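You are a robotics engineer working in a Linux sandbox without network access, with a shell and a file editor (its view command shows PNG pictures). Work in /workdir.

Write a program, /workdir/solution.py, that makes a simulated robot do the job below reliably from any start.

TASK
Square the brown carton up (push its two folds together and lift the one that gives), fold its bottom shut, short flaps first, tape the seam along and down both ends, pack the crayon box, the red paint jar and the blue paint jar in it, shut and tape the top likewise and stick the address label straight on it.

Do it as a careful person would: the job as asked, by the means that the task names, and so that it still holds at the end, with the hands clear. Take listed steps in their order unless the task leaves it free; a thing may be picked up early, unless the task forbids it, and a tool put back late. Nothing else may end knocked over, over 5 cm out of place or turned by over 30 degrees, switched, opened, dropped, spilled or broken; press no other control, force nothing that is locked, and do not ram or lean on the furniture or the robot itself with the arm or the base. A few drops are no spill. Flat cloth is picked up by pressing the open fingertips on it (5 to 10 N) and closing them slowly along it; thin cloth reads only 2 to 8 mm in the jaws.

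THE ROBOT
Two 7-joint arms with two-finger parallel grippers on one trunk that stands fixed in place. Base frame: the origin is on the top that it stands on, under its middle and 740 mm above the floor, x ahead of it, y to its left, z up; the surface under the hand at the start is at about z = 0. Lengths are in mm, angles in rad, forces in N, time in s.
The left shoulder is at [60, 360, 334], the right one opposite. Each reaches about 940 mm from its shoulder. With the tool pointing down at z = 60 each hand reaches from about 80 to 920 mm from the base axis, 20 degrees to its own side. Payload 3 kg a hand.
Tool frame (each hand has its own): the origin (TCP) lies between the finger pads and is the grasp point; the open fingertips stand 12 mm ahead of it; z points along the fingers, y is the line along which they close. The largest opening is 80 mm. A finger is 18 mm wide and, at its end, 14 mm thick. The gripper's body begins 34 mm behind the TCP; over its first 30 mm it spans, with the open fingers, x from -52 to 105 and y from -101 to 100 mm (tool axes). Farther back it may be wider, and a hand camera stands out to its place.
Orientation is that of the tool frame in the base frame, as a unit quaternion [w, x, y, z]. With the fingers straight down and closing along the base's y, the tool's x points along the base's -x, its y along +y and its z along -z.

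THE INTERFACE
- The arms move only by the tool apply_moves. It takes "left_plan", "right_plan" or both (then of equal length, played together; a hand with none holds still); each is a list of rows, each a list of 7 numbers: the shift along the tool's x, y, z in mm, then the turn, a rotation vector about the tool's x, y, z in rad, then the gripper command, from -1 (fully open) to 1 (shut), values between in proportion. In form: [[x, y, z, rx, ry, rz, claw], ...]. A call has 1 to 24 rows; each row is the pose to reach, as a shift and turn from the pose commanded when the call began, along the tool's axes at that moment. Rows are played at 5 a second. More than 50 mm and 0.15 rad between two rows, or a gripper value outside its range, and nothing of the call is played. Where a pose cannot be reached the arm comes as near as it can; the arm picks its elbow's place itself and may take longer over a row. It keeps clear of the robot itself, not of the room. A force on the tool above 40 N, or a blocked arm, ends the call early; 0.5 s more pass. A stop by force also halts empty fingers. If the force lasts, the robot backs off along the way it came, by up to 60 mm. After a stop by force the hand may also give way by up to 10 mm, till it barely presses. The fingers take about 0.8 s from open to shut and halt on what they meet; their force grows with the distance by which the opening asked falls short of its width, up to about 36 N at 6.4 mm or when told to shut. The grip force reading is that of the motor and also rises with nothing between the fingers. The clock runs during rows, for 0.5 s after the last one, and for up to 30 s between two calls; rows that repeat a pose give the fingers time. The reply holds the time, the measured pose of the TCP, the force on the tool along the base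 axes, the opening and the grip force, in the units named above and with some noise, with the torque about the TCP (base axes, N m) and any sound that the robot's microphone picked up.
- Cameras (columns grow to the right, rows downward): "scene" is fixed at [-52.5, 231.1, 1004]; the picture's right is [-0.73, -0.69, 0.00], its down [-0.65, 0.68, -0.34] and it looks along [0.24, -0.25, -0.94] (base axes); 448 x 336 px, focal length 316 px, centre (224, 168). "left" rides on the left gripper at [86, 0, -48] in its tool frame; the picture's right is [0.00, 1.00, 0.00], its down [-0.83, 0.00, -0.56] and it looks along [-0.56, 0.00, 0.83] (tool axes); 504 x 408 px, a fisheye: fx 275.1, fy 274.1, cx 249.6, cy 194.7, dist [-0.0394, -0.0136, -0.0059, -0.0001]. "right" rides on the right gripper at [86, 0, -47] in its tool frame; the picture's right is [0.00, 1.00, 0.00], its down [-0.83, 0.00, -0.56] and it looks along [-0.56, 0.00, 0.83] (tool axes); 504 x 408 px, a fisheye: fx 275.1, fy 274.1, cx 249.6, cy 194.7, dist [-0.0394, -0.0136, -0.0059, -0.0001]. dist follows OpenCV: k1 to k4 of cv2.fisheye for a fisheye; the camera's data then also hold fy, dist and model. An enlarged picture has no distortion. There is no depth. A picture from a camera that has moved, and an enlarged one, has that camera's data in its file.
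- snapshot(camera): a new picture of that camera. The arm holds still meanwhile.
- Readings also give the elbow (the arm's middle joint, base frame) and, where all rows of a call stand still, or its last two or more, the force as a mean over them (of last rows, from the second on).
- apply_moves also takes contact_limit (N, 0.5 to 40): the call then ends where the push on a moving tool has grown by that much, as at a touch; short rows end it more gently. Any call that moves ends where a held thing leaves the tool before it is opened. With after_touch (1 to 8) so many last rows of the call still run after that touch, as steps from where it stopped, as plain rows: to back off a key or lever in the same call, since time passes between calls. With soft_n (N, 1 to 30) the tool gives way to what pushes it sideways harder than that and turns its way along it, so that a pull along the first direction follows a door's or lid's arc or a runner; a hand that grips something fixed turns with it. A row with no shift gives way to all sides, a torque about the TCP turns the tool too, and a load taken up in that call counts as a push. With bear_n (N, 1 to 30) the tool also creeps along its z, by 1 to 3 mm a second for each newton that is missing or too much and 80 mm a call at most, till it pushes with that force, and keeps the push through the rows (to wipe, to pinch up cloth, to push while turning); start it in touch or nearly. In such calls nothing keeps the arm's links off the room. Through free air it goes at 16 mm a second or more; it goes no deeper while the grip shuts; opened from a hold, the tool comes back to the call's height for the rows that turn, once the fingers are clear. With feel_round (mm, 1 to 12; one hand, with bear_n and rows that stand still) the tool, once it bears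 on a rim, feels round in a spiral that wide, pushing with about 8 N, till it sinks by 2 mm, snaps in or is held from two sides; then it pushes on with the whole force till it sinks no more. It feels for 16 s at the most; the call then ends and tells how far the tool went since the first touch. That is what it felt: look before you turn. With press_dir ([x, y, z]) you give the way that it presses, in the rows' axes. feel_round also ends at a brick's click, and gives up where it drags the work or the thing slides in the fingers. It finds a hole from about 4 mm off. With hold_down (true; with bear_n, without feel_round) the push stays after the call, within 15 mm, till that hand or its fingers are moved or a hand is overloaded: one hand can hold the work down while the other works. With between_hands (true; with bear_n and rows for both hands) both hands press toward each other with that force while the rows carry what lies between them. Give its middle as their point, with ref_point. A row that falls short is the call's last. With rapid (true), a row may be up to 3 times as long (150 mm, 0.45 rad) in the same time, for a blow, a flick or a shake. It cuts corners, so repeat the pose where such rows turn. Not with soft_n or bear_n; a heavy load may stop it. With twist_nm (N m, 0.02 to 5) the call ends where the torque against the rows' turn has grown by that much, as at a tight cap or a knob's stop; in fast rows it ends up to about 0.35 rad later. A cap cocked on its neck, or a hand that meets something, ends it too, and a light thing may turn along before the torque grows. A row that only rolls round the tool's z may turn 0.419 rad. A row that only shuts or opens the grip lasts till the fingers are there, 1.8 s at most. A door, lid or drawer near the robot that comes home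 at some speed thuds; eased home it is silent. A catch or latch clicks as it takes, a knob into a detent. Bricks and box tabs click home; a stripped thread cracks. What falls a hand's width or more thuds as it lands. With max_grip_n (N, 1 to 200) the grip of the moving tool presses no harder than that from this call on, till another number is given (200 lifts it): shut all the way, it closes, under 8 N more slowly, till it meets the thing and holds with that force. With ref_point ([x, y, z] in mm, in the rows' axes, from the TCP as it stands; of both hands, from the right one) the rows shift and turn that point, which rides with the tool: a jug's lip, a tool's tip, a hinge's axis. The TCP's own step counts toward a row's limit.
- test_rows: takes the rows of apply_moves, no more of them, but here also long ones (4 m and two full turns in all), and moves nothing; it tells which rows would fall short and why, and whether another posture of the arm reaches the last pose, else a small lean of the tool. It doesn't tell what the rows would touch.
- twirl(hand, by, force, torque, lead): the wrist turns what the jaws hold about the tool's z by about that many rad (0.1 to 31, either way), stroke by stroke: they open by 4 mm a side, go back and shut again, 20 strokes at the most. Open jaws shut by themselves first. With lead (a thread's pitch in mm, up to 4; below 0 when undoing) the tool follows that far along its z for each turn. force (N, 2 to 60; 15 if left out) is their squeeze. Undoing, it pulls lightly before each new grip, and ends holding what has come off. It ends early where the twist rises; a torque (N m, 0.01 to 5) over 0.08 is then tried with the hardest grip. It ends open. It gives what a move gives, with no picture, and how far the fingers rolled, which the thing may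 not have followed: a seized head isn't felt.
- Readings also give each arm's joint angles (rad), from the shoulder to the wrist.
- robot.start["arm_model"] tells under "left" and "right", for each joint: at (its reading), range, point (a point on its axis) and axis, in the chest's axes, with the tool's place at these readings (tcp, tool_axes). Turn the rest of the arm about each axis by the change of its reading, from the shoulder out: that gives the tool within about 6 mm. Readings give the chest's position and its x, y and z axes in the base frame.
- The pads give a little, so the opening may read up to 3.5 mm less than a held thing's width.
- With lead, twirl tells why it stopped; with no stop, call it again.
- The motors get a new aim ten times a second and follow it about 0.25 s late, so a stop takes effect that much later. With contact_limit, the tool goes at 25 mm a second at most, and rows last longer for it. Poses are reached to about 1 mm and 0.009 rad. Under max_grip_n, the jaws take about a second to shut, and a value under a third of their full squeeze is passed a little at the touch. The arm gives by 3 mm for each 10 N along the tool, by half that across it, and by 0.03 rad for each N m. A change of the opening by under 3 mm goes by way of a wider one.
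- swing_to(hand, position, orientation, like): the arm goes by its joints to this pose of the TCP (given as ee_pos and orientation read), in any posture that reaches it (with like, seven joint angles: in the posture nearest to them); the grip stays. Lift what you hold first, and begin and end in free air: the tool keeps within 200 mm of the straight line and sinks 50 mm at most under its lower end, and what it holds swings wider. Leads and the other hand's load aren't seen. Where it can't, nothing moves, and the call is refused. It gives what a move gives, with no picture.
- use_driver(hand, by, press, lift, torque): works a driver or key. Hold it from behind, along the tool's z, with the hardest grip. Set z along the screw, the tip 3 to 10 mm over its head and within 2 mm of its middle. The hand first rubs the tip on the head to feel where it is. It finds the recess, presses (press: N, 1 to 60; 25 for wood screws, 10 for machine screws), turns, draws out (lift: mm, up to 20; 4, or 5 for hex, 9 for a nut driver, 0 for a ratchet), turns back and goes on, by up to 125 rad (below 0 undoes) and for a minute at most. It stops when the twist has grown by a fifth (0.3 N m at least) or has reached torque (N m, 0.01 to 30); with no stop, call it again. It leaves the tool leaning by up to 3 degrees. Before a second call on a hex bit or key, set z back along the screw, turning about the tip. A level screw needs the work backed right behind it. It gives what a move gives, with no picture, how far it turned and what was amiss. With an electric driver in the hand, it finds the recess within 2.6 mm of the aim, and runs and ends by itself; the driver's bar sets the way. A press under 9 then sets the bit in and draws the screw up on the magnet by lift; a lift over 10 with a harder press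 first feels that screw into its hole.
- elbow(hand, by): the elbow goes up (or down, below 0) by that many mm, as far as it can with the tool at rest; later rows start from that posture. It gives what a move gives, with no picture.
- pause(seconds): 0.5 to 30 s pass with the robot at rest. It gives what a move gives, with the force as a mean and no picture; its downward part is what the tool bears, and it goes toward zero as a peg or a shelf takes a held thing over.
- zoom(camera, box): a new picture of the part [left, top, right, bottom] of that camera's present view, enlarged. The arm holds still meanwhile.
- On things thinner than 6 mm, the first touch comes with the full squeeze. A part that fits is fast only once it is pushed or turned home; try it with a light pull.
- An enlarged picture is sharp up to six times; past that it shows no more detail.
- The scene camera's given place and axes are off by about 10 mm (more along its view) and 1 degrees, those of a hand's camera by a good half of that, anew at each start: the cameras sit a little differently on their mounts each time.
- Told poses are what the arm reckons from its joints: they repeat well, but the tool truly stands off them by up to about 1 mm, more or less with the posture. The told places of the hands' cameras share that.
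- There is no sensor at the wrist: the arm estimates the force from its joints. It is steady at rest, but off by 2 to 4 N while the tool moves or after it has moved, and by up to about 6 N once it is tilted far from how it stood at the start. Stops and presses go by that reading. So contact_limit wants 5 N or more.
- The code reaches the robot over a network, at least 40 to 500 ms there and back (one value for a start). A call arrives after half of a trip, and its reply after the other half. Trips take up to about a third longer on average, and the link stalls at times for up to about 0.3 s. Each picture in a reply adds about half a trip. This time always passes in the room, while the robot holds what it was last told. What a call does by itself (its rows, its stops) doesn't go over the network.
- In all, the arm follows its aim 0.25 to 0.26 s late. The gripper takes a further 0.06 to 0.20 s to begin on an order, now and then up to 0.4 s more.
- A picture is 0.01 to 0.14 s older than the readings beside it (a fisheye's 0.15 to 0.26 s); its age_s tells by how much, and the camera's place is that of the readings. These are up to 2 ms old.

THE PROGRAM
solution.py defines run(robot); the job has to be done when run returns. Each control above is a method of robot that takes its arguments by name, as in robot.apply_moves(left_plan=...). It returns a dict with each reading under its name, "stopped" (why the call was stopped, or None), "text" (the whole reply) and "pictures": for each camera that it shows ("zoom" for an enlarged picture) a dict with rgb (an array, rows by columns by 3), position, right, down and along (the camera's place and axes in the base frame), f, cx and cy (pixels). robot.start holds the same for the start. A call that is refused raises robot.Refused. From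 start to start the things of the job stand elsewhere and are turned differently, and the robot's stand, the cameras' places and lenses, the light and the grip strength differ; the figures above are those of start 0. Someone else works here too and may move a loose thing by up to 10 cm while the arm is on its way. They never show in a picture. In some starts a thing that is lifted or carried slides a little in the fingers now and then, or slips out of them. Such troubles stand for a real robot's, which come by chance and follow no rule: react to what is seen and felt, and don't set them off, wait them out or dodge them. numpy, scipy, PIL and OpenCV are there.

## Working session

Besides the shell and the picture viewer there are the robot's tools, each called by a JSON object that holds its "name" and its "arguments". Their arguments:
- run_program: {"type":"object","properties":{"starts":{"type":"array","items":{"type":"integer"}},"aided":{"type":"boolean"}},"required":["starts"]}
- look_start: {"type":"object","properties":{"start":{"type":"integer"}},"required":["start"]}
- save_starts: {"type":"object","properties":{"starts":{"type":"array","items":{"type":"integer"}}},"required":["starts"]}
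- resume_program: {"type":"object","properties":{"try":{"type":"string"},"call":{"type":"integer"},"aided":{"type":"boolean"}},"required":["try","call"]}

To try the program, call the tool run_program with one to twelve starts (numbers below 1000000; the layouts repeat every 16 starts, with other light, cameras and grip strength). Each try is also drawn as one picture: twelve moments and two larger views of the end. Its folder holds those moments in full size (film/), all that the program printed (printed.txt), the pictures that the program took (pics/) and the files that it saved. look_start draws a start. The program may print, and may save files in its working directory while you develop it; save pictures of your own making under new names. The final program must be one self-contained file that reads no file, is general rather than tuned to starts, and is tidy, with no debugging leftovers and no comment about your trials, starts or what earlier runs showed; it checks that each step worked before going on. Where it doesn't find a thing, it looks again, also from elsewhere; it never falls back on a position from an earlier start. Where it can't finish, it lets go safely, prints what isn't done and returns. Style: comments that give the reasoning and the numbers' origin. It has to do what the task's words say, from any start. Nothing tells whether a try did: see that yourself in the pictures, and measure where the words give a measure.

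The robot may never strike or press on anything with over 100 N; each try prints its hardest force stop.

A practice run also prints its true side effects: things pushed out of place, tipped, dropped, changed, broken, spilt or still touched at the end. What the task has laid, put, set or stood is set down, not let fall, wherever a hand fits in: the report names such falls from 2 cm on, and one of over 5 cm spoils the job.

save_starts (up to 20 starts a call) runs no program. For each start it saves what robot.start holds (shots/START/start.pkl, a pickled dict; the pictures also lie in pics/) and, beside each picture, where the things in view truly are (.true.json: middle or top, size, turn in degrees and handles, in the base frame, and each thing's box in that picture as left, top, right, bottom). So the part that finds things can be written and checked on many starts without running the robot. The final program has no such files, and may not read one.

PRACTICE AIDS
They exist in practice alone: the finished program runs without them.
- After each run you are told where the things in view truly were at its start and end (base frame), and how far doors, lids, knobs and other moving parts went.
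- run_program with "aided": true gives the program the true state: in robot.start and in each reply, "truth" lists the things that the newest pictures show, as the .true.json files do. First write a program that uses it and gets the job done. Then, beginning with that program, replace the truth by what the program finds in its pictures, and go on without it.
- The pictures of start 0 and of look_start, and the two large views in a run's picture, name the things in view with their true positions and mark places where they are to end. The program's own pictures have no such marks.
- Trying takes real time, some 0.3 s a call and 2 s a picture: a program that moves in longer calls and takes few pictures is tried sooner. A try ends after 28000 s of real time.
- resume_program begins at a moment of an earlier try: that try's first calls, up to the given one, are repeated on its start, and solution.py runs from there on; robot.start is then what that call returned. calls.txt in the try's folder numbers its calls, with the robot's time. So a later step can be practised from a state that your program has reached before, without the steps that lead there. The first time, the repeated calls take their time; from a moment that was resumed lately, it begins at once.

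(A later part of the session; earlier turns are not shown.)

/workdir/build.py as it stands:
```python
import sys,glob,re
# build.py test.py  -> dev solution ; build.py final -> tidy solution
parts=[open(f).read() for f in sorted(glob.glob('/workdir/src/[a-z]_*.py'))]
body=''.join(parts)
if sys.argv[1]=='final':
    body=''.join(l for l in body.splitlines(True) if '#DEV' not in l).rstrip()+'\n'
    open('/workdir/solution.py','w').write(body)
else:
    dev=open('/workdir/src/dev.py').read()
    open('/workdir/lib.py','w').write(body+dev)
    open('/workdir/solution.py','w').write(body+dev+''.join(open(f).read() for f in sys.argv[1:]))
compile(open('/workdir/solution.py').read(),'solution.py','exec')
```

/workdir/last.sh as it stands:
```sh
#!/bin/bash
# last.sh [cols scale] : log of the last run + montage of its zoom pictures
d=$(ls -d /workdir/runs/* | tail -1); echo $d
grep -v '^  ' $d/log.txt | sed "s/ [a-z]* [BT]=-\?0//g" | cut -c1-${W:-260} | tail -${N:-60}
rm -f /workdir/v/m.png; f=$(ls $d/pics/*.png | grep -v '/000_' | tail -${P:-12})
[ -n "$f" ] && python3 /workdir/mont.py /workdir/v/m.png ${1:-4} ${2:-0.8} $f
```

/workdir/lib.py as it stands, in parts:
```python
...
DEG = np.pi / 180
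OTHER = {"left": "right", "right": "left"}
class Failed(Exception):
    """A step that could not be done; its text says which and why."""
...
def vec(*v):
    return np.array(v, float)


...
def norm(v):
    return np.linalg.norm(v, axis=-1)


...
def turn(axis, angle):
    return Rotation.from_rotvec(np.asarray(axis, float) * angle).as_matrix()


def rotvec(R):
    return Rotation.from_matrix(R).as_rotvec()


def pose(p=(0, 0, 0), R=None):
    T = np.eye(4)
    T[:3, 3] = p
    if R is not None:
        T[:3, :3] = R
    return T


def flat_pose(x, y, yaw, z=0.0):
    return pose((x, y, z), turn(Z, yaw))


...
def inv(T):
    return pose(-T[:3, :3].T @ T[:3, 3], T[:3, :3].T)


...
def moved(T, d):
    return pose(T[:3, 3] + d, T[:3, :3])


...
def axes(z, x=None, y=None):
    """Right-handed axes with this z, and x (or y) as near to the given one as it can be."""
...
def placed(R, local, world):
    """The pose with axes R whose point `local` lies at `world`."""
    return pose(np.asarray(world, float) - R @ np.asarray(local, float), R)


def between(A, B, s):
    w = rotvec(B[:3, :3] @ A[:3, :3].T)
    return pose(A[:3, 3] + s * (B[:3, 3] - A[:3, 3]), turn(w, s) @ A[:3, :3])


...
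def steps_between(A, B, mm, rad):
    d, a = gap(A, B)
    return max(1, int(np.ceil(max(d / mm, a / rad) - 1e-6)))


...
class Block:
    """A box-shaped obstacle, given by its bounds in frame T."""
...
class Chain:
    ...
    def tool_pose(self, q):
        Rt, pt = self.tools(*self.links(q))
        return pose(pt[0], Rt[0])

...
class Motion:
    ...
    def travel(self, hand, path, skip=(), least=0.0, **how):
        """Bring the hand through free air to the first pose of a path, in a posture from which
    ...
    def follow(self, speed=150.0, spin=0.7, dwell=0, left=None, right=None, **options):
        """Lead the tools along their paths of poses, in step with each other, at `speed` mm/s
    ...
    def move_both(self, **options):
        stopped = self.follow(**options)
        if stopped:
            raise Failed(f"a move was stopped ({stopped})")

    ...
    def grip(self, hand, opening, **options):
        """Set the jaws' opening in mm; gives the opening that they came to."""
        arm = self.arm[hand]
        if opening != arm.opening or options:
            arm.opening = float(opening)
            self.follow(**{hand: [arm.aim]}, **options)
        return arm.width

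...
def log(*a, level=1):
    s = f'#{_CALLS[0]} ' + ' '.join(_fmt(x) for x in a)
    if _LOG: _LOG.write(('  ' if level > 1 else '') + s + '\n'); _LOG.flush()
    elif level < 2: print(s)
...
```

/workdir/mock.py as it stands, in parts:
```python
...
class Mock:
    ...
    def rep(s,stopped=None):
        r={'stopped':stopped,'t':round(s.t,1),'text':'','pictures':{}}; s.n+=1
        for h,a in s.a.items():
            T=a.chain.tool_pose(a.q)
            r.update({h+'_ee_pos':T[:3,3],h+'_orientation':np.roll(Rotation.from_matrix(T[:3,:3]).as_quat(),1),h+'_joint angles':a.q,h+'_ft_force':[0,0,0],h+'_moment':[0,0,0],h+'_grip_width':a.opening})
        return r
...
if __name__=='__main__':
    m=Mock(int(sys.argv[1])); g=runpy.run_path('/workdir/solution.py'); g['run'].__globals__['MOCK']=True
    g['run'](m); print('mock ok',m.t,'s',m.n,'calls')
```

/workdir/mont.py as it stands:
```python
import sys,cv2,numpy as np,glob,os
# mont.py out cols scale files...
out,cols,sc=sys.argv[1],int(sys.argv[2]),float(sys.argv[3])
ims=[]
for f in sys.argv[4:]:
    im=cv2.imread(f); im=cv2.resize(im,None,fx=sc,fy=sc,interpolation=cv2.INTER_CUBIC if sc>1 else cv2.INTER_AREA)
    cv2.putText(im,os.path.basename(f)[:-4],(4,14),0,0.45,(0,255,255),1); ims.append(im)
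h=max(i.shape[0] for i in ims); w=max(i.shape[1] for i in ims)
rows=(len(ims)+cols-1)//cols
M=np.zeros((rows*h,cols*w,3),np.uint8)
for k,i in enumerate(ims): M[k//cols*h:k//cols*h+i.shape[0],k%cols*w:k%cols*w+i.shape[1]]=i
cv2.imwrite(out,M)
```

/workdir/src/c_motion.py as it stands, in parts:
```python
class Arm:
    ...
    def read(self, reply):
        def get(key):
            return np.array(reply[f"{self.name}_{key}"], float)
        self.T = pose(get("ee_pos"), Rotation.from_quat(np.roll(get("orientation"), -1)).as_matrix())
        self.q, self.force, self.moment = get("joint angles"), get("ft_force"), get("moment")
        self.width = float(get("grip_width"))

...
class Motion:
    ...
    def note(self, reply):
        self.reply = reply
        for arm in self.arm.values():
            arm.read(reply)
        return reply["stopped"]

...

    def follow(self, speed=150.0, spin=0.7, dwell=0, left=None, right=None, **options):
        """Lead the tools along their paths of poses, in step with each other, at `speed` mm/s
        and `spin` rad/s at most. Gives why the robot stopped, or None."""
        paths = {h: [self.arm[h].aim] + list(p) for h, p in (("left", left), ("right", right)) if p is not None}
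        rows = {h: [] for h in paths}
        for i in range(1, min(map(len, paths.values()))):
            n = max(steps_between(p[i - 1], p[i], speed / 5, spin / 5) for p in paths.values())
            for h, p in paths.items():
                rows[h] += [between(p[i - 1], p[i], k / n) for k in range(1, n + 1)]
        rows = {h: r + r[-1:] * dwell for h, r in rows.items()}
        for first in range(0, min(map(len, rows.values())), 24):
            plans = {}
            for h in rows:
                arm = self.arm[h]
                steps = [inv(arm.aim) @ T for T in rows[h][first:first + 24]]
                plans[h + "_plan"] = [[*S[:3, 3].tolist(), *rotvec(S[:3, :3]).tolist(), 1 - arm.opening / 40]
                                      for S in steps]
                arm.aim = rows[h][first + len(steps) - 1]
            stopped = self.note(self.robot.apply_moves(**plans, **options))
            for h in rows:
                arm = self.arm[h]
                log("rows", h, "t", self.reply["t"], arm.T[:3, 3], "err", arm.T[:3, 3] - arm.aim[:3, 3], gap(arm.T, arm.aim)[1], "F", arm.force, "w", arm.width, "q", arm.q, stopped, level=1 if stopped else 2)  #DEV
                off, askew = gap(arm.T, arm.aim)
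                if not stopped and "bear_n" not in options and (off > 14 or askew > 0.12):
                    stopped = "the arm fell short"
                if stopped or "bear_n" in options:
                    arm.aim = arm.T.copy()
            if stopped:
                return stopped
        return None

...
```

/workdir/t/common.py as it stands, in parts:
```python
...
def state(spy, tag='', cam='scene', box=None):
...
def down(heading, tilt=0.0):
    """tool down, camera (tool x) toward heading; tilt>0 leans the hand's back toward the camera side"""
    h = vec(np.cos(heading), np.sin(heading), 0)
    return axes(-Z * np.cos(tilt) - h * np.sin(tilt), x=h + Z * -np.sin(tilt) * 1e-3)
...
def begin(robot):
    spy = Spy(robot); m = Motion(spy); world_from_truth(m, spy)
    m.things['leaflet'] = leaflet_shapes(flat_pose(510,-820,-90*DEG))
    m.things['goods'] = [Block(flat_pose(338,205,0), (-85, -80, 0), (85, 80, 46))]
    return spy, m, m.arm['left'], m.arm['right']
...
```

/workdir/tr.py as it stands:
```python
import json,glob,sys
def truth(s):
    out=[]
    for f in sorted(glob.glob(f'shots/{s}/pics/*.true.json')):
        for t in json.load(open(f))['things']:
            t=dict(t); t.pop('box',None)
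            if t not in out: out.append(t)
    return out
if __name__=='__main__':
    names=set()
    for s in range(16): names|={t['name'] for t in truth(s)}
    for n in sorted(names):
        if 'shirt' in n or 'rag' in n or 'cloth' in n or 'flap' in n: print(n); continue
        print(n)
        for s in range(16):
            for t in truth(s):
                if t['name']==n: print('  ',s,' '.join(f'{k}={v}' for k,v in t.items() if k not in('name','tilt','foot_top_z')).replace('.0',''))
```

View /workdir/runs/022_start14/film.png

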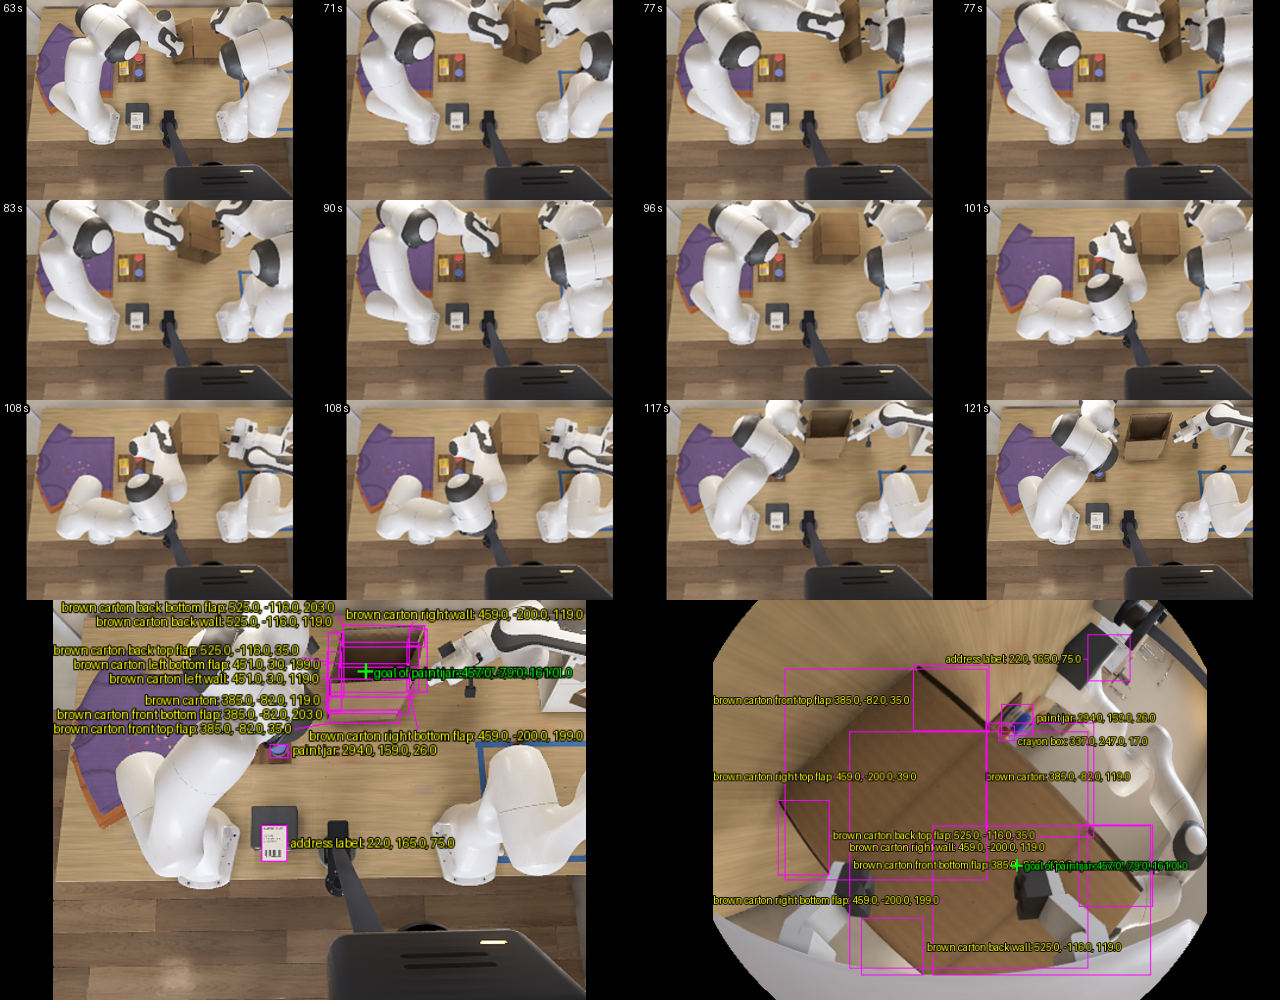

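```bash
cd /workdir; cat > t/e10.py <<'E'
def run(robot):
    spy,m,L,R=begin(robot)
    C=flat_pose(455,-98.5,90*DEG)
    m.things['carton']=[Block(C,(-112,-76,0),(112,76,238))]
    m.move_both(left=[moved(L.aim,vec(0,30,20))],right=[moved(R.aim,vec(0,-30,20))])
    def P(h,d,z,p,off=22):
        S=C@pose(R=turn(Z,0 if h=='left' else np.pi))
        return S@placed(down(0,(90-p)*DEG),(9,0,12.4),(100-d,off,163+z))
    def arc(h,f):
        r=np.interp(f,[0,20,40,90,125],[45,42,30,22,22]); p=np.interp(f,[60,110],[15,35])
        return P(h,r*np.sin(f*DEG)-4*np.cos(f*DEG),r*np.cos(f*DEG)+4*np.sin(f*DEG),p)
    for h in OTHER:
        m.grip(h,30)
        m.travel(h,[P(h,-45,45,15)]+[arc(h,f) for f in (0,40,90,125)],skip=('carton',))
    m.move_both(**{h:[P(h,-25,45,15)] for h in OTHER}); f0=L.force,R.force; a0=-10
    for a1 in (10,30,50,70,90,110,125):
        st=m.follow(**{h:[arc(h,f) for f in np.linspace(a0,a1,4)[1:]] for h in OTHER},speed=30); a0=a1
        log(a1,st,L.force-f0[0],R.force-f0[1]); state(spy,box=box)
        if st: break
    m.follow(**{h:[arc(h,f) for f in (90,60,30)]+[P(h,-40,45,15)] for h in OTHER},speed=50)
    state(spy,box=box); state(spy,cam='left'); state(spy,cam='right')
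E
sed -i 's/^box=.*/box=[205,0,345,105]/' t/common.py
python3 build.py t/common.py t/e10.py && python3 mock.py 14 | grep -v STATE | tail -20 | cut -c1-200; tail -1 runs/022_start14/calls.txt
```

```text
#9 10 None [0.00 0.00 0.00] [0.00 0.00 0.00]
#11 30 None [0.00 0.00 0.00] [0.00 0.00 0.00]
#13 50 None [0.00 0.00 0.00] [0.00 0.00 0.00]
#15 70 None [0.00 0.00 0.00] [0.00 0.00 0.00]
#17 90 None [0.00 0.00 0.00] [0.00 0.00 0.00]
#19 110 None [0.00 0.00 0.00] [0.00 0.00 0.00]
#21 125 None [0.00 0.00 0.00] [0.00 0.00 0.00]
mock ok 20.2 s 26 calls
80 120.5 s zoom
```

{"name": "resume_program", "arguments": {"try": "022_start14", "call": 80, "aided": true}}

```text
start 14: the program ran to its end; ended at 149 s after 27 calls; force stops 0; side effects: none; picture: runs/023_start14/film.png
truly, at the start (base frame, mm): crayon box middle [337.0, 247.0, 17.0], turned -176.0 degrees; brown carton inside top [68.0, -165.0, 74.0], turned -90.0 degrees; paint jar middle [384.0, 161.0, 26.0], turned -179.0 degrees; paint jar middle [294.0, 159.0, 26.0], turned -179.0 degrees; address label middle [22.0, 165.0, 75.0], turned -90.0 degrees; carton leaflet middle [510.0, -165.0, 133.0], turned -90.0 degrees; goods board middle [338.0, 205.0, 3.0], turned -179.0 degrees; purple painting shirt middle [370.0, 541.0, 6.0], its own corners (two of the hem, then the upper outer ends) [[203.0, 310.0, 8.0], [536.0, 310.0, 3.0], [622.0, 655.0, 3.0], [118.0, 655.0, 8.0]], the middle of its top edge [370.0, 744.0, 6.0], 100% lying open; orange painting shirt middle [330.0, 541.0, 2.0], its own corners (two of the hem, then the upper outer ends) [[163.0, 310.0, 2.0], [497.0, 310.0, 2.0], [582.0, 656.0, 2.0], [78.0, 656.0, 3.0]], the middle of its top edge [330.0, 744.0, 2.0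], 100% lying open
truly, at the end (base frame, mm): brown carton middle [383.0, -98.0, 119.0], turned -88.0 degrees; crayon box middle [337.0, 247.0, 17.0], turned -176.0 degrees; brown carton inside top [455.0, -96.0, 161.0], turned -88.0 degrees; paint jar middle [384.0, 161.0, 26.0], turned -179.0 degrees; paint jar middle [294.0, 159.0, 26.0], turned -179.0 degrees; address label middle [22.0, 165.0, 75.0], turned -90.0 degrees; brown carton left bottom flap middle [452.0, -26.0, 183.0], turned to 56.5 degrees (shut 90.0, open 0.0); brown carton right bottom flap middle [457.0, -169.0, 182.0], turned to 57.8 degrees (shut 90.0, open 0.0); brown carton left wall middle [452.0, 4.0, 119.0], turned to 88.6 degrees (shut 90.0, open 0.0); brown carton right wall middle [458.0, -200.0, 119.0], turned to 88.6 degrees (shut 90.0, open 0.0); brown carton front bottom flap middle [383.0, -98.0, 203.0], turned to 0.1 degrees (shut 90.0, open 0.0); brown carton back bottom flap middle [527.0, -97.0, 203.0], turned to 0.0 degrees (shut 90.0, open 0.0); brown carton left top flap middle [452.0, 4.0, 39.0], turned to 0.3 degrees (shut 90.0, open 0.0); brown carton right top flap middle [457.0, -200.0, 39.0], turned to 0.0 degrees (shut 90.0, open 0.0); brown carton back wall middle [527.0, -97.0, 119.0], turned to 91.4 degrees (shut 90.0, open 0.0); brown carton front top flap middle [383.0, -98.0, 35.0], turned to 0.1 degrees (shut 90.0, open 0.0)
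truly, parts that move: brown carton left wall turns from 90 (shut) to 0 (open) degrees: 76.2 at the start, 73.3 to 88.6 on the way, 88.6 at the end; brown carton left bottom flap turns from 90 (shut) to 0 (open) degrees: 0 at the start, 0 to 110.6 on the way, 56.5 at the end; brown carton left top flap turns from 90 (shut) to 0 (open) degrees: 0.3 at the start, 0.3 to 0.3 on the way, 0.3 at the end; brown carton right wall turns from 90 (shut) to 0 (open) degrees: 76.2 at the start, 73.3 to 88.6 on the way, 88.6 at the end; brown carton front bottom flap turns from 90 (shut) to 0 (open) degrees: 0.1 at the start, 0.1 to 0.1 on the way, 0.1 at the end; brown carton front top flap turns from 90 (shut) to 0 (open) degrees: 0.1 at the start, -0.4 to 0.1 on the way, 0.1 at the end; brown carton right top flap turns from 90 (shut) to 0 (open) degrees: 0 at the start, 0 to 0 on the way, 0 at the end; brown carton right bottom flap turns from 90 (shut) to 0 (open) degrees: -0 at the start, -0 to 113.4 on the way, 57.8 at the end
```

```bash
cd /workdir && W=230 ./last.sh 5 .7
```

```text
/workdir/runs/023_start14
#10 10 None [-0.20 3.70 2.30] [-0.60 0.30 1.80]
#11 STATE  back wall=91 brown carton [383.0, -98.0, 119.0] yaw -88.0 tilt 90; left B=10 left wall=89 right B=9 right wall=89
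#12 30 None [1.10 4.10 6.70] [0.80 -2.40 8.50]
#13 STATE  back wall=91 brown carton [383.0, -98.0, 119.0] yaw -88.0 tilt 90; left B=26 left wall=89 right B=25 right wall=89
#14 50 None [-1.80 2.00 7.80] [3.10 1.40 9.80]
#15 STATE  back wall=91 brown carton [383.0, -98.0, 119.0] yaw -88.0 tilt 90; left B=44 left wall=89 right B=42 right wall=89
#16 70 None [0.20 0.50 8.40] [-0.50 2.00 9.50]
#17 STATE  back wall=91 brown carton [383.0, -98.0, 119.0] yaw -88.0 tilt 90; left B=61 left wall=89 right B=60 right wall=89
#18 90 None [2.70 1.40 7.90] [-1.50 3.00 9.00]
#19 STATE  back wall=91 brown carton [383.0, -98.0, 119.0] yaw -88.0 tilt 90; left B=77 left wall=89 right B=78 right wall=89
#20 110 None [0.50 -0.90 8.50] [-0.50 3.90 8.30]
#21 STATE  back wall=91 brown carton [383.0, -98.0, 119.0] yaw -88.0 tilt 90; left B=97 left wall=89 right B=97 right wall=89
#22 125 None [0.60 -1.70 7.10] [0.60 4.90 6.90]
#23 STATE  back wall=91 brown carton [383.0, -98.0, 119.0] yaw -88.0 tilt 90; left B=111 left wall=89 right B=113 right wall=89
#25 STATE  back wall=91 brown carton [383.0, -98.0, 119.0] yaw -88.0 tilt 90; left B=56 left wall=89 right B=58 right wall=89
#26 STATE  back wall=91 brown carton [383.0, -98.0, 119.0] yaw -88.0 tilt 90; left B=56 left wall=89 right B=58 right wall=89
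#27 STATE  back wall=91 brown carton [383.0, -98.0, 119.0] yaw -88.0 tilt 90; left B=56 left wall=89 right B=58 right wall=89
```

View /workdir/v/m.png

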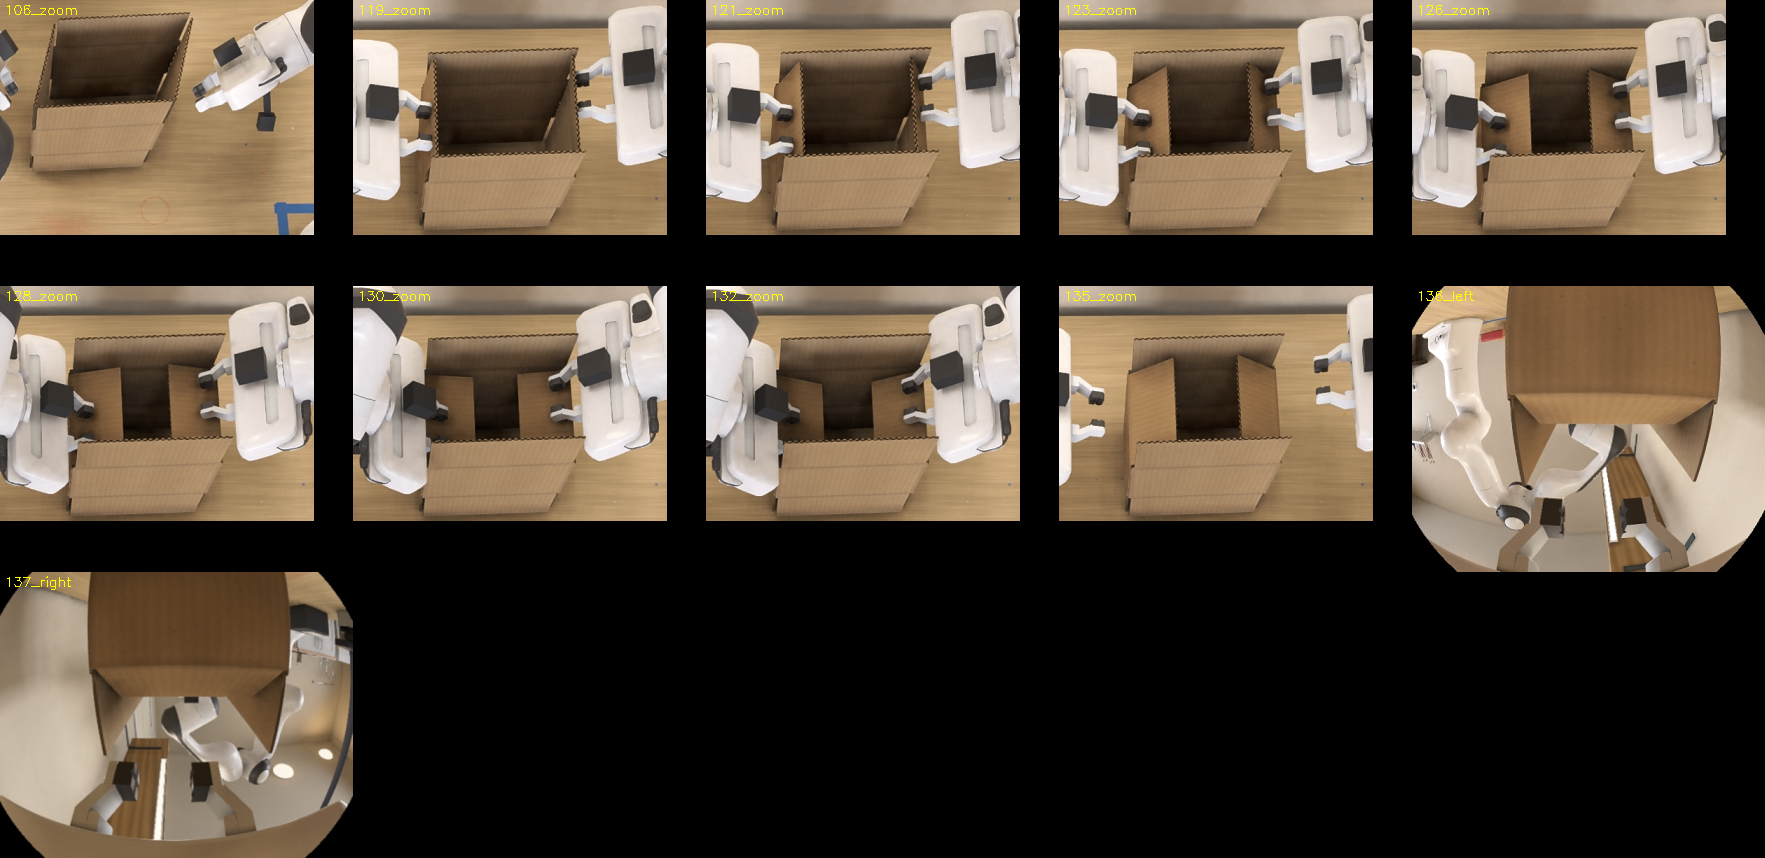

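```bash
cd /workdir; cat > t/e11.py <<'E'
def run(robot):
    spy,m,L,R=begin(robot)
    C=flat_pose(455,-98,92*DEG)
    m.things['carton']=[Block(C,(-104,-76,0),(104,76,238))]
    def P(h,d,z,t,off=0):
        S=C@pose(R=turn(Z,-np.pi/2 if h=='left' else np.pi/2))
        return S@placed(down(0,t*DEG),(-9,0,12.4),(70-d,off,167+z))
    def arc(h,f):
        r=np.interp(f,[0,50,90],[56,52,36]); t=np.interp(f,[0,60],[15,25])
        return P(h,r*np.sin(f*DEG)-4*np.cos(f*DEG),r*np.cos(f*DEG)+4*np.sin(f*DEG)+np.interp(f,[65,90],[0,7.5]),t)
    for h in OTHER:
        m.grip(h,80)
        m.travel(h,[P(h,-35,70,15)]+[arc(h,f) for f in (0,40,90)],skip=('carton',))
    m.move_both(**{h:[P(h,-20,56,15)] for h in OTHER}); f0=L.force,R.force; a0=-10
    for a1 in (4,8,14,22,35,50,70,88):
        st=m.follow(**{h:[arc(h,f) for f in np.linspace(a0,a1,4)[1:]] for h in OTHER},speed=30); a0=a1
        log(a1,st,L.force-f0[0],R.force-f0[1]); state(spy,box=box)
        if st or norm(L.force-f0[0])>22: break
    state(spy,cam='left'); state(spy,cam='right')
E
python3 build.py t/common.py t/e11.py && python3 mock.py 14 | grep -v 'STATE\|None' | tail -20 | cut -c1-200; tail -1 runs/023_start14/calls.txt
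```

```text
#0 travel left [571.8 -93.9 246.6] margins [-64.9 -64.9 -64.9]
#0 travel left [571.8 -93.9 246.6] margins [-64.9 -64.9 -64.9]
#0 travel left [571.8 -93.9 246.6] margins [-64.9 -64.9 -64.9]
#0 travel left [571.8 -93.9 246.6] margins [-64.9 -64.9 -64.9]
#0 travel left [571.8 -93.9 246.6] margins [-64.9 -64.9 -64.9]
#0 travel left [571.8 -93.9 246.6] margins [-64.9 -64.9 -64.9]
107 149.1 s snapshotTraceback (most recent call last):
  File "/workdir/mock.py", line 35, in <module>
    g['run'](m); print('mock ok',m.t,'s',m.n,'calls')
    ~~~~~~~~^^^
  File "/workdir/solution.py", line 725, in run
    m.travel(h,[P(h,-35,70,15)]+[arc(h,f) for f in (0,40,90)],skip=('carton',))
    ~~~~~~~~^^^^^^^^^^^^^^^^^^^^^^^^^^^^^^^^^^^^^^^^^^^^^^^^^^^^^^^^^^^^^^^^^^^
  File "/workdir/solution.py", line 420, in travel
    raise Failed(f"the {hand} hand found no way to {np.round(path[0][:3, 3])}")
<run_path>.Failed: the left hand found no way to [572. -94. 247.]
```

{"name": "resume_program", "arguments": {"try": "023_start14", "call": 107, "aided": true}}

```text
start 14: the program ran to its end; ended at 177 s after 22 calls; force stops 1, the hardest at 42 N; side effects: parcel back bottom is still touched; parcel front bottom is still touched; picture: runs/024_start14/film.png
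truly, at the start (base frame, mm): crayon box middle [337.0, 247.0, 17.0], turned -176.0 degrees; brown carton inside top [68.0, -165.0, 74.0], turned -90.0 degrees; paint jar middle [384.0, 161.0, 26.0], turned -179.0 degrees; paint jar middle [294.0, 159.0, 26.0], turned -179.0 degrees; address label middle [22.0, 165.0, 75.0], turned -90.0 degrees; carton leaflet middle [510.0, -165.0, 133.0], turned -90.0 degrees; goods board middle [338.0, 205.0, 3.0], turned -179.0 degrees; purple painting shirt middle [370.0, 541.0, 6.0], its own corners (two of the hem, then the upper outer ends) [[203.0, 310.0, 8.0], [536.0, 310.0, 3.0], [622.0, 655.0, 3.0], [118.0, 655.0, 8.0]], the middle of its top edge [370.0, 744.0, 6.0], 100% lying open; orange painting shirt middle [330.0, 541.0, 2.0], its own corners (two of the hem, then the upper outer ends) [[163.0, 310.0, 2.0], [497.0, 310.0, 2.0], [582.0, 656.0, 2.0], [78.0, 656.0, 3.0]], the middle of its top edge [330.0, 744.0, 2.0], 100% lying open
truly, at the end (base frame, mm): brown carton middle [386.0, -98.0, 119.0], turned -87.0 degrees; crayon box middle [337.0, 247.0, 17.0], turned -176.0 degrees; paint jar middle [384.0, 161.0, 26.0], turned -179.0 degrees; paint jar middle [294.0, 159.0, 26.0], turned -179.0 degrees; address label middle [22.0, 165.0, 75.0], turned -90.0 degrees; brown carton front bottom flap middle [389.0, -98.0, 203.0], turned to 5.0 degrees (shut 90.0, open 0.0); brown carton back bottom flap middle [526.0, -90.0, 203.0], turned to 5.1 degrees (shut 90.0, open 0.0); brown carton back wall middle [530.0, -90.0, 119.0], turned to 90.1 degrees (shut 90.0, open 0.0); brown carton right bottom flap middle [462.0, -165.0, 182.0], turned to 57.8 degrees (shut 90.0, open 0.0); brown carton left bottom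 flap middle [454.0, -22.0, 183.0], turned to 56.6 degrees (shut 90.0, open 0.0); brown carton left wall middle [452.0, 8.0, 119.0], turned to 89.9 degrees (shut 90.0, open 0.0); brown carton front top flap middle [386.0, -98.0, 35.0], turned to -0.3 degrees (shut 90.0, open 0.0); brown carton back top flap middle [529.0, -90.0, 35.0], turned to 0.5 degrees (shut 90.0, open 0.0); brown carton right top flap middle [463.0, -196.0, 39.0], turned to 0.0 degrees (shut 90.0, open 0.0); brown carton left top flap middle [452.0, 8.0, 39.0], turned to 0.3 degrees (shut 90.0, open 0.0); goods board middle [338.0, 205.0, 3.0], turned -179.0 degrees
truly, parts that move: brown carton left wall turns from 90 (shut) to 0 (open) degrees: 73.3 at the start, 73.3 to 89.9 on the way, 89.9 at the end; brown carton right wall turns from 90 (shut) to 0 (open) degrees: 73.3 at the start, 73.3 to 89.9 on the way, 89.9 at the end; brown carton left bottom flap turns from 90 (shut) to 0 (open) degrees: 0 at the start, 0 to 110.6 on the way, 56.6 at the end; brown carton right bottom flap turns from 90 (shut) to 0 (open) degrees: -0 at the start, -0 to 113.4 on the way, 57.8 at the end; brown carton left top flap turns from 90 (shut) to 0 (open) degrees: 0.3 at the start, 0.3 to 0.3 on the way, 0.3 at the end; brown carton right top flap turns from 90 (shut) to 0 (open) degrees: 0 at the start, 0 to 0 on the way, 0 at the end; brown carton back wall turns from 90 (shut) to 0 (open) degrees: 106.7 at the start, 90.1 to 106.7 on the way, 90.1 at the end; brown carton back bottom flap turns from 90 (shut) to 0 (open) degrees: 0 at the start, 0 to 5.3 on the way, 5.1 at the end
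```

```bash
cd /workdir && W=230 ./last.sh 5 .7
```

```text
/workdir/runs/024_start14
#13 4 None [2.30 1.30 0.00] [-4.20 -1.20 0.50]
#14 STATE  back B=3 back wall=92 brown carton [383.0, -98.0, 119.0] yaw -88.0 tilt 90; front B=3 left B=56 left wall=88 right B=58 right wall=88
#15 8 None [6.50 0.50 1.40] [-6.90 -1.70 1.80]
#16 STATE  back B=5 back wall=90 brown carton [384.0, -100.0, 119.0] yaw -88.0 tilt 90; front B=5 left B=56 left wall=90 right B=58 right wall=90
#17 14 None [20.8 -0.70 -0.50] [-19.3 -3.40 4.10]
#18 STATE  back B=5 back wall=90 brown carton [385.0, -99.0, 119.0] yaw -87.0 tilt 90; front B=5 left B=57 left wall=90 right B=58 right wall=90
#19 rows left t 175.9 [538.0 -90.3 232.4] err [17.2 5.40 4.74] 0.04 F [4.20 -0.80 -0.90] w 79.8 q [0.93 0.57 -0.29 1.50 0.36 1.33 -2.55] stopped in row 3 (right hand): the force on the tool passed its limit at 42 N (the readings a
#19 rows right t 175.9 [376.9 -98.7 231.2] err [-12.3 1.60 3.54] 0.03 F [-4.20 -0.60 2.10] w 79.5 q [1.65 -0.55 -0.98 2.73 -1.03 0.76 1.42] stopped in row 3 (right hand): the force on the tool passed its limit at 42 N (the reading
#19 22 stopped in row 3 (right hand): the force on the tool passed its limit at 42 N (the readings are from after the stop) [4.00 -0.50 -0.40] [-3.20 -2.80 -0.80]
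#20 STATE  back B=5 back wall=90 brown carton [386.0, -98.0, 119.0] yaw -87.0 tilt 90; front B=5 left B=57 left wall=90 right B=58 right wall=90
#21 STATE  back B=5 back wall=90 brown carton [386.0, -98.0, 119.0] yaw -87.0 tilt 90; front B=5 left B=57 left wall=90 right B=58 right wall=90
#22 STATE  back B=5 back wall=90 brown carton [386.0, -98.0, 119.0] yaw -87.0 tilt 90; front B=5 left B=57 left wall=90 right B=58 right wall=90
```

```bash
cd /workdir
python3 - <<'E'
s=open('src/c_motion.py').read()
a=s.index("    def follow("); b=s.index("            stopped = self.note(self.robot.apply_moves")
s=s[:a]+'''    def follow(self, speed=150.0, spin=0.7, dwell=0, left=None, right=None, **options):
        """Lead the tools along their paths, in step with each other, at `speed` mm/s and `spin`
        rad/s at most. A path holds poses, or pairs of a pose and the jaws' opening. Gives why
        the robot stopped, or None."""
        paths = {}
        for h, path in (("left", left), ("right", right)):
            if path is not None:
                paths[h] = [(self.arm[h].aim, self.arm[h].opening)]
                for step in path:
                    paths[h].append(step if isinstance(step, tuple) else (step, paths[h][-1][1]))
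        rows = {h: [] for h in paths}
        for i in range(1, min(map(len, paths.values()))):
            n = max(steps_between(p[i - 1][0], p[i][0], speed / 5, spin / 5) for p in paths.values())
            for h, p in paths.items():
                (A, a), (B, b) = p[i - 1], p[i]
                rows[h] += [(between(A, B, k / n), a + (b - a) * k / n) for k in range(1, n + 1)]
        rows = {h: r + r[-1:] * dwell for h, r in rows.items()}
        for first in range(0, min(map(len, rows.values())), 24):
            plans = {}
            for h in rows:
                arm = self.arm[h]
                steps = [(inv(arm.aim) @ T, opening) for T, opening in rows[h][first:first + 24]]
                plans[h + "_plan"] = [[*S[:3, 3].tolist(), *rotvec(S[:3, :3]).tolist(),
                                       float(np.clip(1 - opening / 40, -1, 1))] for S, opening in steps]
                arm.aim, arm.opening = rows[h][first + len(steps) - 1]
'''+s[b:]
open('src/c_motion.py','w').write(s)
s=open('mock.py').read()
s=s.replace("    m=Mock(int(sys.argv[1])); g=","""    m=Mock(int(sys.argv[1]))
    if len(sys.argv)>2:
        import re
        for line in ''.join(open(f'runs/{r}_start{sys.argv[1]}/log.txt').read() for r in sys.argv[2:]).splitlines():
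            k=re.search(r'(?:rows|swing) (left|right).* q \\[(.*?)\\]',line)
            if k: a=m.a[k[1]]; a.q=np.array(k[2].split(),float); a.aim=a.chain.tool_pose(a.q)
        m.start.update({k:v for k,v in m.rep().items() if k!='pictures'})
    g=""")
open('mock.py','w').write(s)
E
cat > t/e12.py <<'E'
def run(robot):
    spy,m,L,R=begin(robot)
    C=flat_pose(455,-98,92*DEG,167)
    m.things['carton']=[Block(C,(-104,-76,-167),(104,76,71))]
    def P(h,side,finger,d,z,roll,opening,s=75,pitch=22):
        e=1 if h=='left' else -1
        R0=turn(X,side*roll*DEG)@axes(vec(-e*np.cos(pitch*DEG),0,-np.sin(pitch*DEG)),x=-Z)
        k=np.sign(R0[1,1])*side
        y=-k*(opening/2+14) if finger=='in' else k*opening/2
        return (C@placed(R0,(9,y,12.4),(e*s,side*(70-d),z)),opening)
    def fold(h,side,f,r=34):
        return P(h,side,'out',r*np.sin(f*DEG)-4*np.cos(f*DEG),r*np.cos(f*DEG)+4*np.sin(f*DEG)-3,np.interp(f,[40,60,90],[28,8,-8]),np.interp(f,[40,60],[42,52]))
    def go(tag,speed=30,**k):
        st=m.follow(**k,speed=speed); log(tag,st,L.force-f0[0],R.force-f0[1]); state(spy,box=box)
        if st: raise Failed(st)
    S=1
    f0=L.force,R.force
    go('ready',80,**{h:[P(h,S,'in',64,16,28,80,s=135),P(h,S,'in',64,16,28,80,s=90)] for h in OTHER}); f0=L.force,R.force
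    go('short',**{h:[P(h,S,'in',64,8,28,80,s=78),P(h,S,'in',64,-6,28,80)] for h in OTHER})
    go('close1',12,**{h:[P(h,S,'in',64,-6,28,58)] for h in OTHER})
    go('close2',12,**{h:[P(h,S,'in',64,-5,28,42)] for h in OTHER})
    go('60',**{h:[fold(h,S,50),fold(h,S,60)] for h in OTHER})
    go('90',**{h:[fold(h,S,75),fold(h,S,90)] for h in OTHER})
    go('tuck',left=[P('left',S,'out',34,0,-8,6)])
    h='right'
    go('away',80,right=[P(h,S,'out',34,20,0,52),P(h,S,'out',34,20,0,52,s=130),P(h,-S,'in',64,16,28,80,s=130),P(h,-S,'in',64,16,28,80)])
    go('short',right=[P(h,-S,'in',64,-5,28,80)])
    go('close',12,right=[P(h,-S,'in',64,-5,28,42)])
    go('90',right=[fold(h,-S,f) for f in (50,60,75,90)])
    go('spread',left=[P('left',S,'out',34,0,-14,6),P('left',S,'out',34,0,-14,72),P('left',S,'out',34,-1,0,72)])
    go('leave',80,right=[P(h,-S,'out',34,30,0,52),P(h,-S,'out',34,40,0,52,s=160)])
    state(spy,cam='left'); state(spy,cam='right')
E
python3 build.py t/common.py t/e12.py && python3 mock.py 14 023 | grep -v 'STATE\|None' | tail -20 | cut -c1-200
```

```text
mock ok 22.700000000000003 s 29 calls
```

{"name": "resume_program", "arguments": {"try": "023_start14", "call": 107, "aided": true}}

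```text
start 14: the program crashed; ended at 164 s after 14 calls; force stops 0; side effects: parcel left bottom is still touched; parcel right bottom is still touched; parcel front bottom is still touched; picture: runs/025_start14/film.png
truly, at the start (base frame, mm): crayon box middle [337.0, 247.0, 17.0], turned -176.0 degrees; brown carton inside top [68.0, -165.0, 74.0], turned -90.0 degrees; paint jar middle [384.0, 161.0, 26.0], turned -179.0 degrees; paint jar middle [294.0, 159.0, 26.0], turned -179.0 degrees; address label middle [22.0, 165.0, 75.0], turned -90.0 degrees; carton leaflet middle [510.0, -165.0, 133.0], turned -90.0 degrees; goods board middle [338.0, 205.0, 3.0], turned -179.0 degrees; purple painting shirt middle [370.0, 541.0, 6.0], its own corners (two of the hem, then the upper outer ends) [[203.0, 310.0, 8.0], [536.0, 310.0, 3.0], [622.0, 655.0, 3.0], [118.0, 655.0, 8.0]], the middle of its top edge [370.0, 744.0, 6.0], 100% lying open; orange painting shirt middle [330.0, 541.0, 2.0], its own corners (two of the hem, then the upper outer ends) [[163.0, 310.0, 2.0], [497.0, 310.0, 2.0], [582.0, 656.0, 2.0], [78.0, 656.0, 3.0]], the middle of its top edge [330.0, 744.0, 2.0], 100% lying open
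truly, at the end (base frame, mm): brown carton middle [426.0, -98.0, 119.0], turned -87.0 degrees; crayon box middle [337.0, 247.0, 17.0], turned -176.0 degrees; brown carton inside top [496.0, -93.0, 163.0], turned -87.0 degrees; paint jar middle [384.0, 161.0, 26.0], turned -179.0 degrees; paint jar middle [294.0, 159.0, 26.0], turned -179.0 degrees; address label middle [22.0, 165.0, 75.0], turned -90.0 degrees; brown carton right bottom flap middle [500.0, -162.0, 178.0], turned to 67.9 degrees (shut 90.0, open 0.0); brown carton left bottom flap middle [492.0, -27.0, 171.0], turned to 80.5 degrees (shut 90.0, open 0.0); brown carton front bottom flap middle [422.0, -98.0, 203.0], turned to -2.5 degrees (shut 90.0, open 0.0); brown carton right wall middle [504.0, -195.0, 121.0], turned to 89.8 degrees (shut 90.0, open 0.0); brown carton left wall middle [491.0, 8.0, 121.0], turned to 89.8 degrees (shut 90.0, open 0.0); brown carton back bottom flap middle [567.0, -89.0, 206.0], turned to 0.0 degrees (shut 90.0, open 0.0); brown carton right top flap middle [505.0, -195.0, 41.0], turned to 0.0 degrees (shut 90.0, open 0.0); brown carton left top flap middle [493.0, 8.0, 41.0], turned to 0.3 degrees (shut 90.0, open 0.0); brown carton back wall middle [569.0, -89.0, 123.0], turned to 90.2 degrees (shut 90.0, open 0.0); brown carton front top flap middle [428.0, -98.0, 35.0], turned to -0.1 degrees (shut 90.0, open 0.0)
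truly, parts that move: brown carton left bottom flap turns from 90 (shut) to 0 (open) degrees: 56.5 at the start, 56.5 to 93.7 on the way, 80.5 at the end; brown carton right bottom flap turns from 90 (shut) to 0 (open) degrees: 57.8 at the start, 57.8 to 92.8 on the way, 67.9 at the end; brown carton left wall turns from 90 (shut) to 0 (open) degrees: 88.6 at the start, 87.9 to 89.8 on the way, 89.8 at the end; brown carton right wall turns from 90 (shut) to 0 (open) degrees: 88.6 at the start, 87.9 to 89.8 on the way, 89.8 at the end; brown carton front bottom flap turns from 90 (shut) to 0 (open) degrees: 0.1 at the start, -2.5 to 19.6 on the way, -2.5 at the end; brown carton back bottom flap turns from 90 (shut) to 0 (open) degrees: 0 at the start, 0 to 0 on the way, 0 at the end; brown carton left top flap turns from 90 (shut) to 0 (open) degrees: 0.3 at the start, 0.3 to 0.3 on the way, 0.3 at the end; brown carton right top flap turns from 90 (shut) to 0 (open) degrees: 0 at the start, 0 to 0 on the way, 0 at the end
Traceback (most recent call last):
  File "solution.py", line 743, in run
    go('tuck',left=[P('left',S,'out',34,0,-8,6)])
    ~~^^^^^^^^^^^^^^^^^^^^^^^^^^^^^^^^^^^^^^^^^^^
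  File "solution.py", line 734, in go
    if st: raise Failed(st)
           ^^^^^^^^^^^^^^^^
<run_path>.Failed: stopped in row 4 (left hand): the held thing left the tool; the commanded pose is now the measured one
```

```bash
cd /workdir && P=15 W=230 ./last.sh 5 .7 | sed 's/back wall=[0-9]* //; s/brown carton//; s/ right wall.*//'
```

```text
/workdir/runs/025_start14
#1 ready None [0.80 1.10 -0.30] [-0.40 -1.60 -0.80]
#2 STATE   [383.0, -98.0, 119.0] yaw -88.0 tilt 90; left B=56 left wall=89 right B=58
#3 short None [-1.20 2.20 5.80] [-1.30 -0.70 4.40]
#4 STATE   [383.0, -99.0, 119.0] yaw -88.0 tilt 90; left B=94 left wall=88 right B=93
#5 close1 None [-1.70 0.10 5.70] [-2.80 -0.30 9.10]
#6 STATE   [385.0, -99.0, 119.0] yaw -88.0 tilt 90; front B=14 front T=-3 left B=92 left wall=88 right B=92
#7 close2 None [-4.10 0.50 9.10] [-2.10 0.40 6.90]
#8 STATE   [396.0, -99.0, 119.0] yaw -88.0 tilt 90; front B=20 front T=-6 left B=88 left wall=88 right B=89
#9 60 None [-0.50 -0.10 0.40] [-2.10 1.50 2.20]
#10 STATE   [422.0, -97.0, 119.0] yaw -87.0 tilt 90; front B=6 front T=-1 left B=73 left wall=89 right B=66
#11 90 None [-0.40 -1.40 1.70] [0.30 0.90 2.60]
#12 STATE   [426.0, -98.0, 119.0] yaw -85.0 tilt 90; front B=5 front T=-1 left B=71 left wall=89 right B=67
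#13 rows left t 163.4 [417.1 -15.9 181.5] err [-0.18 0.24 1.22] 0.01 F [-0.40 -0.20 -3.60] w 7.00 q [0.89 0.14 -0.27 2.54 2.08 0.95 -2.83] stopped in row 4 (left hand): the held thing left the tool
#13 tuck stopped in row 4 (left hand): the held thing left the tool [0.90 0.00 1.50] [-1.20 1.80 3.10]
#14 STATE   [426.0, -98.0, 119.0] yaw -87.0 tilt 89; front B=-2 left B=80 left wall=90 right B=68
```

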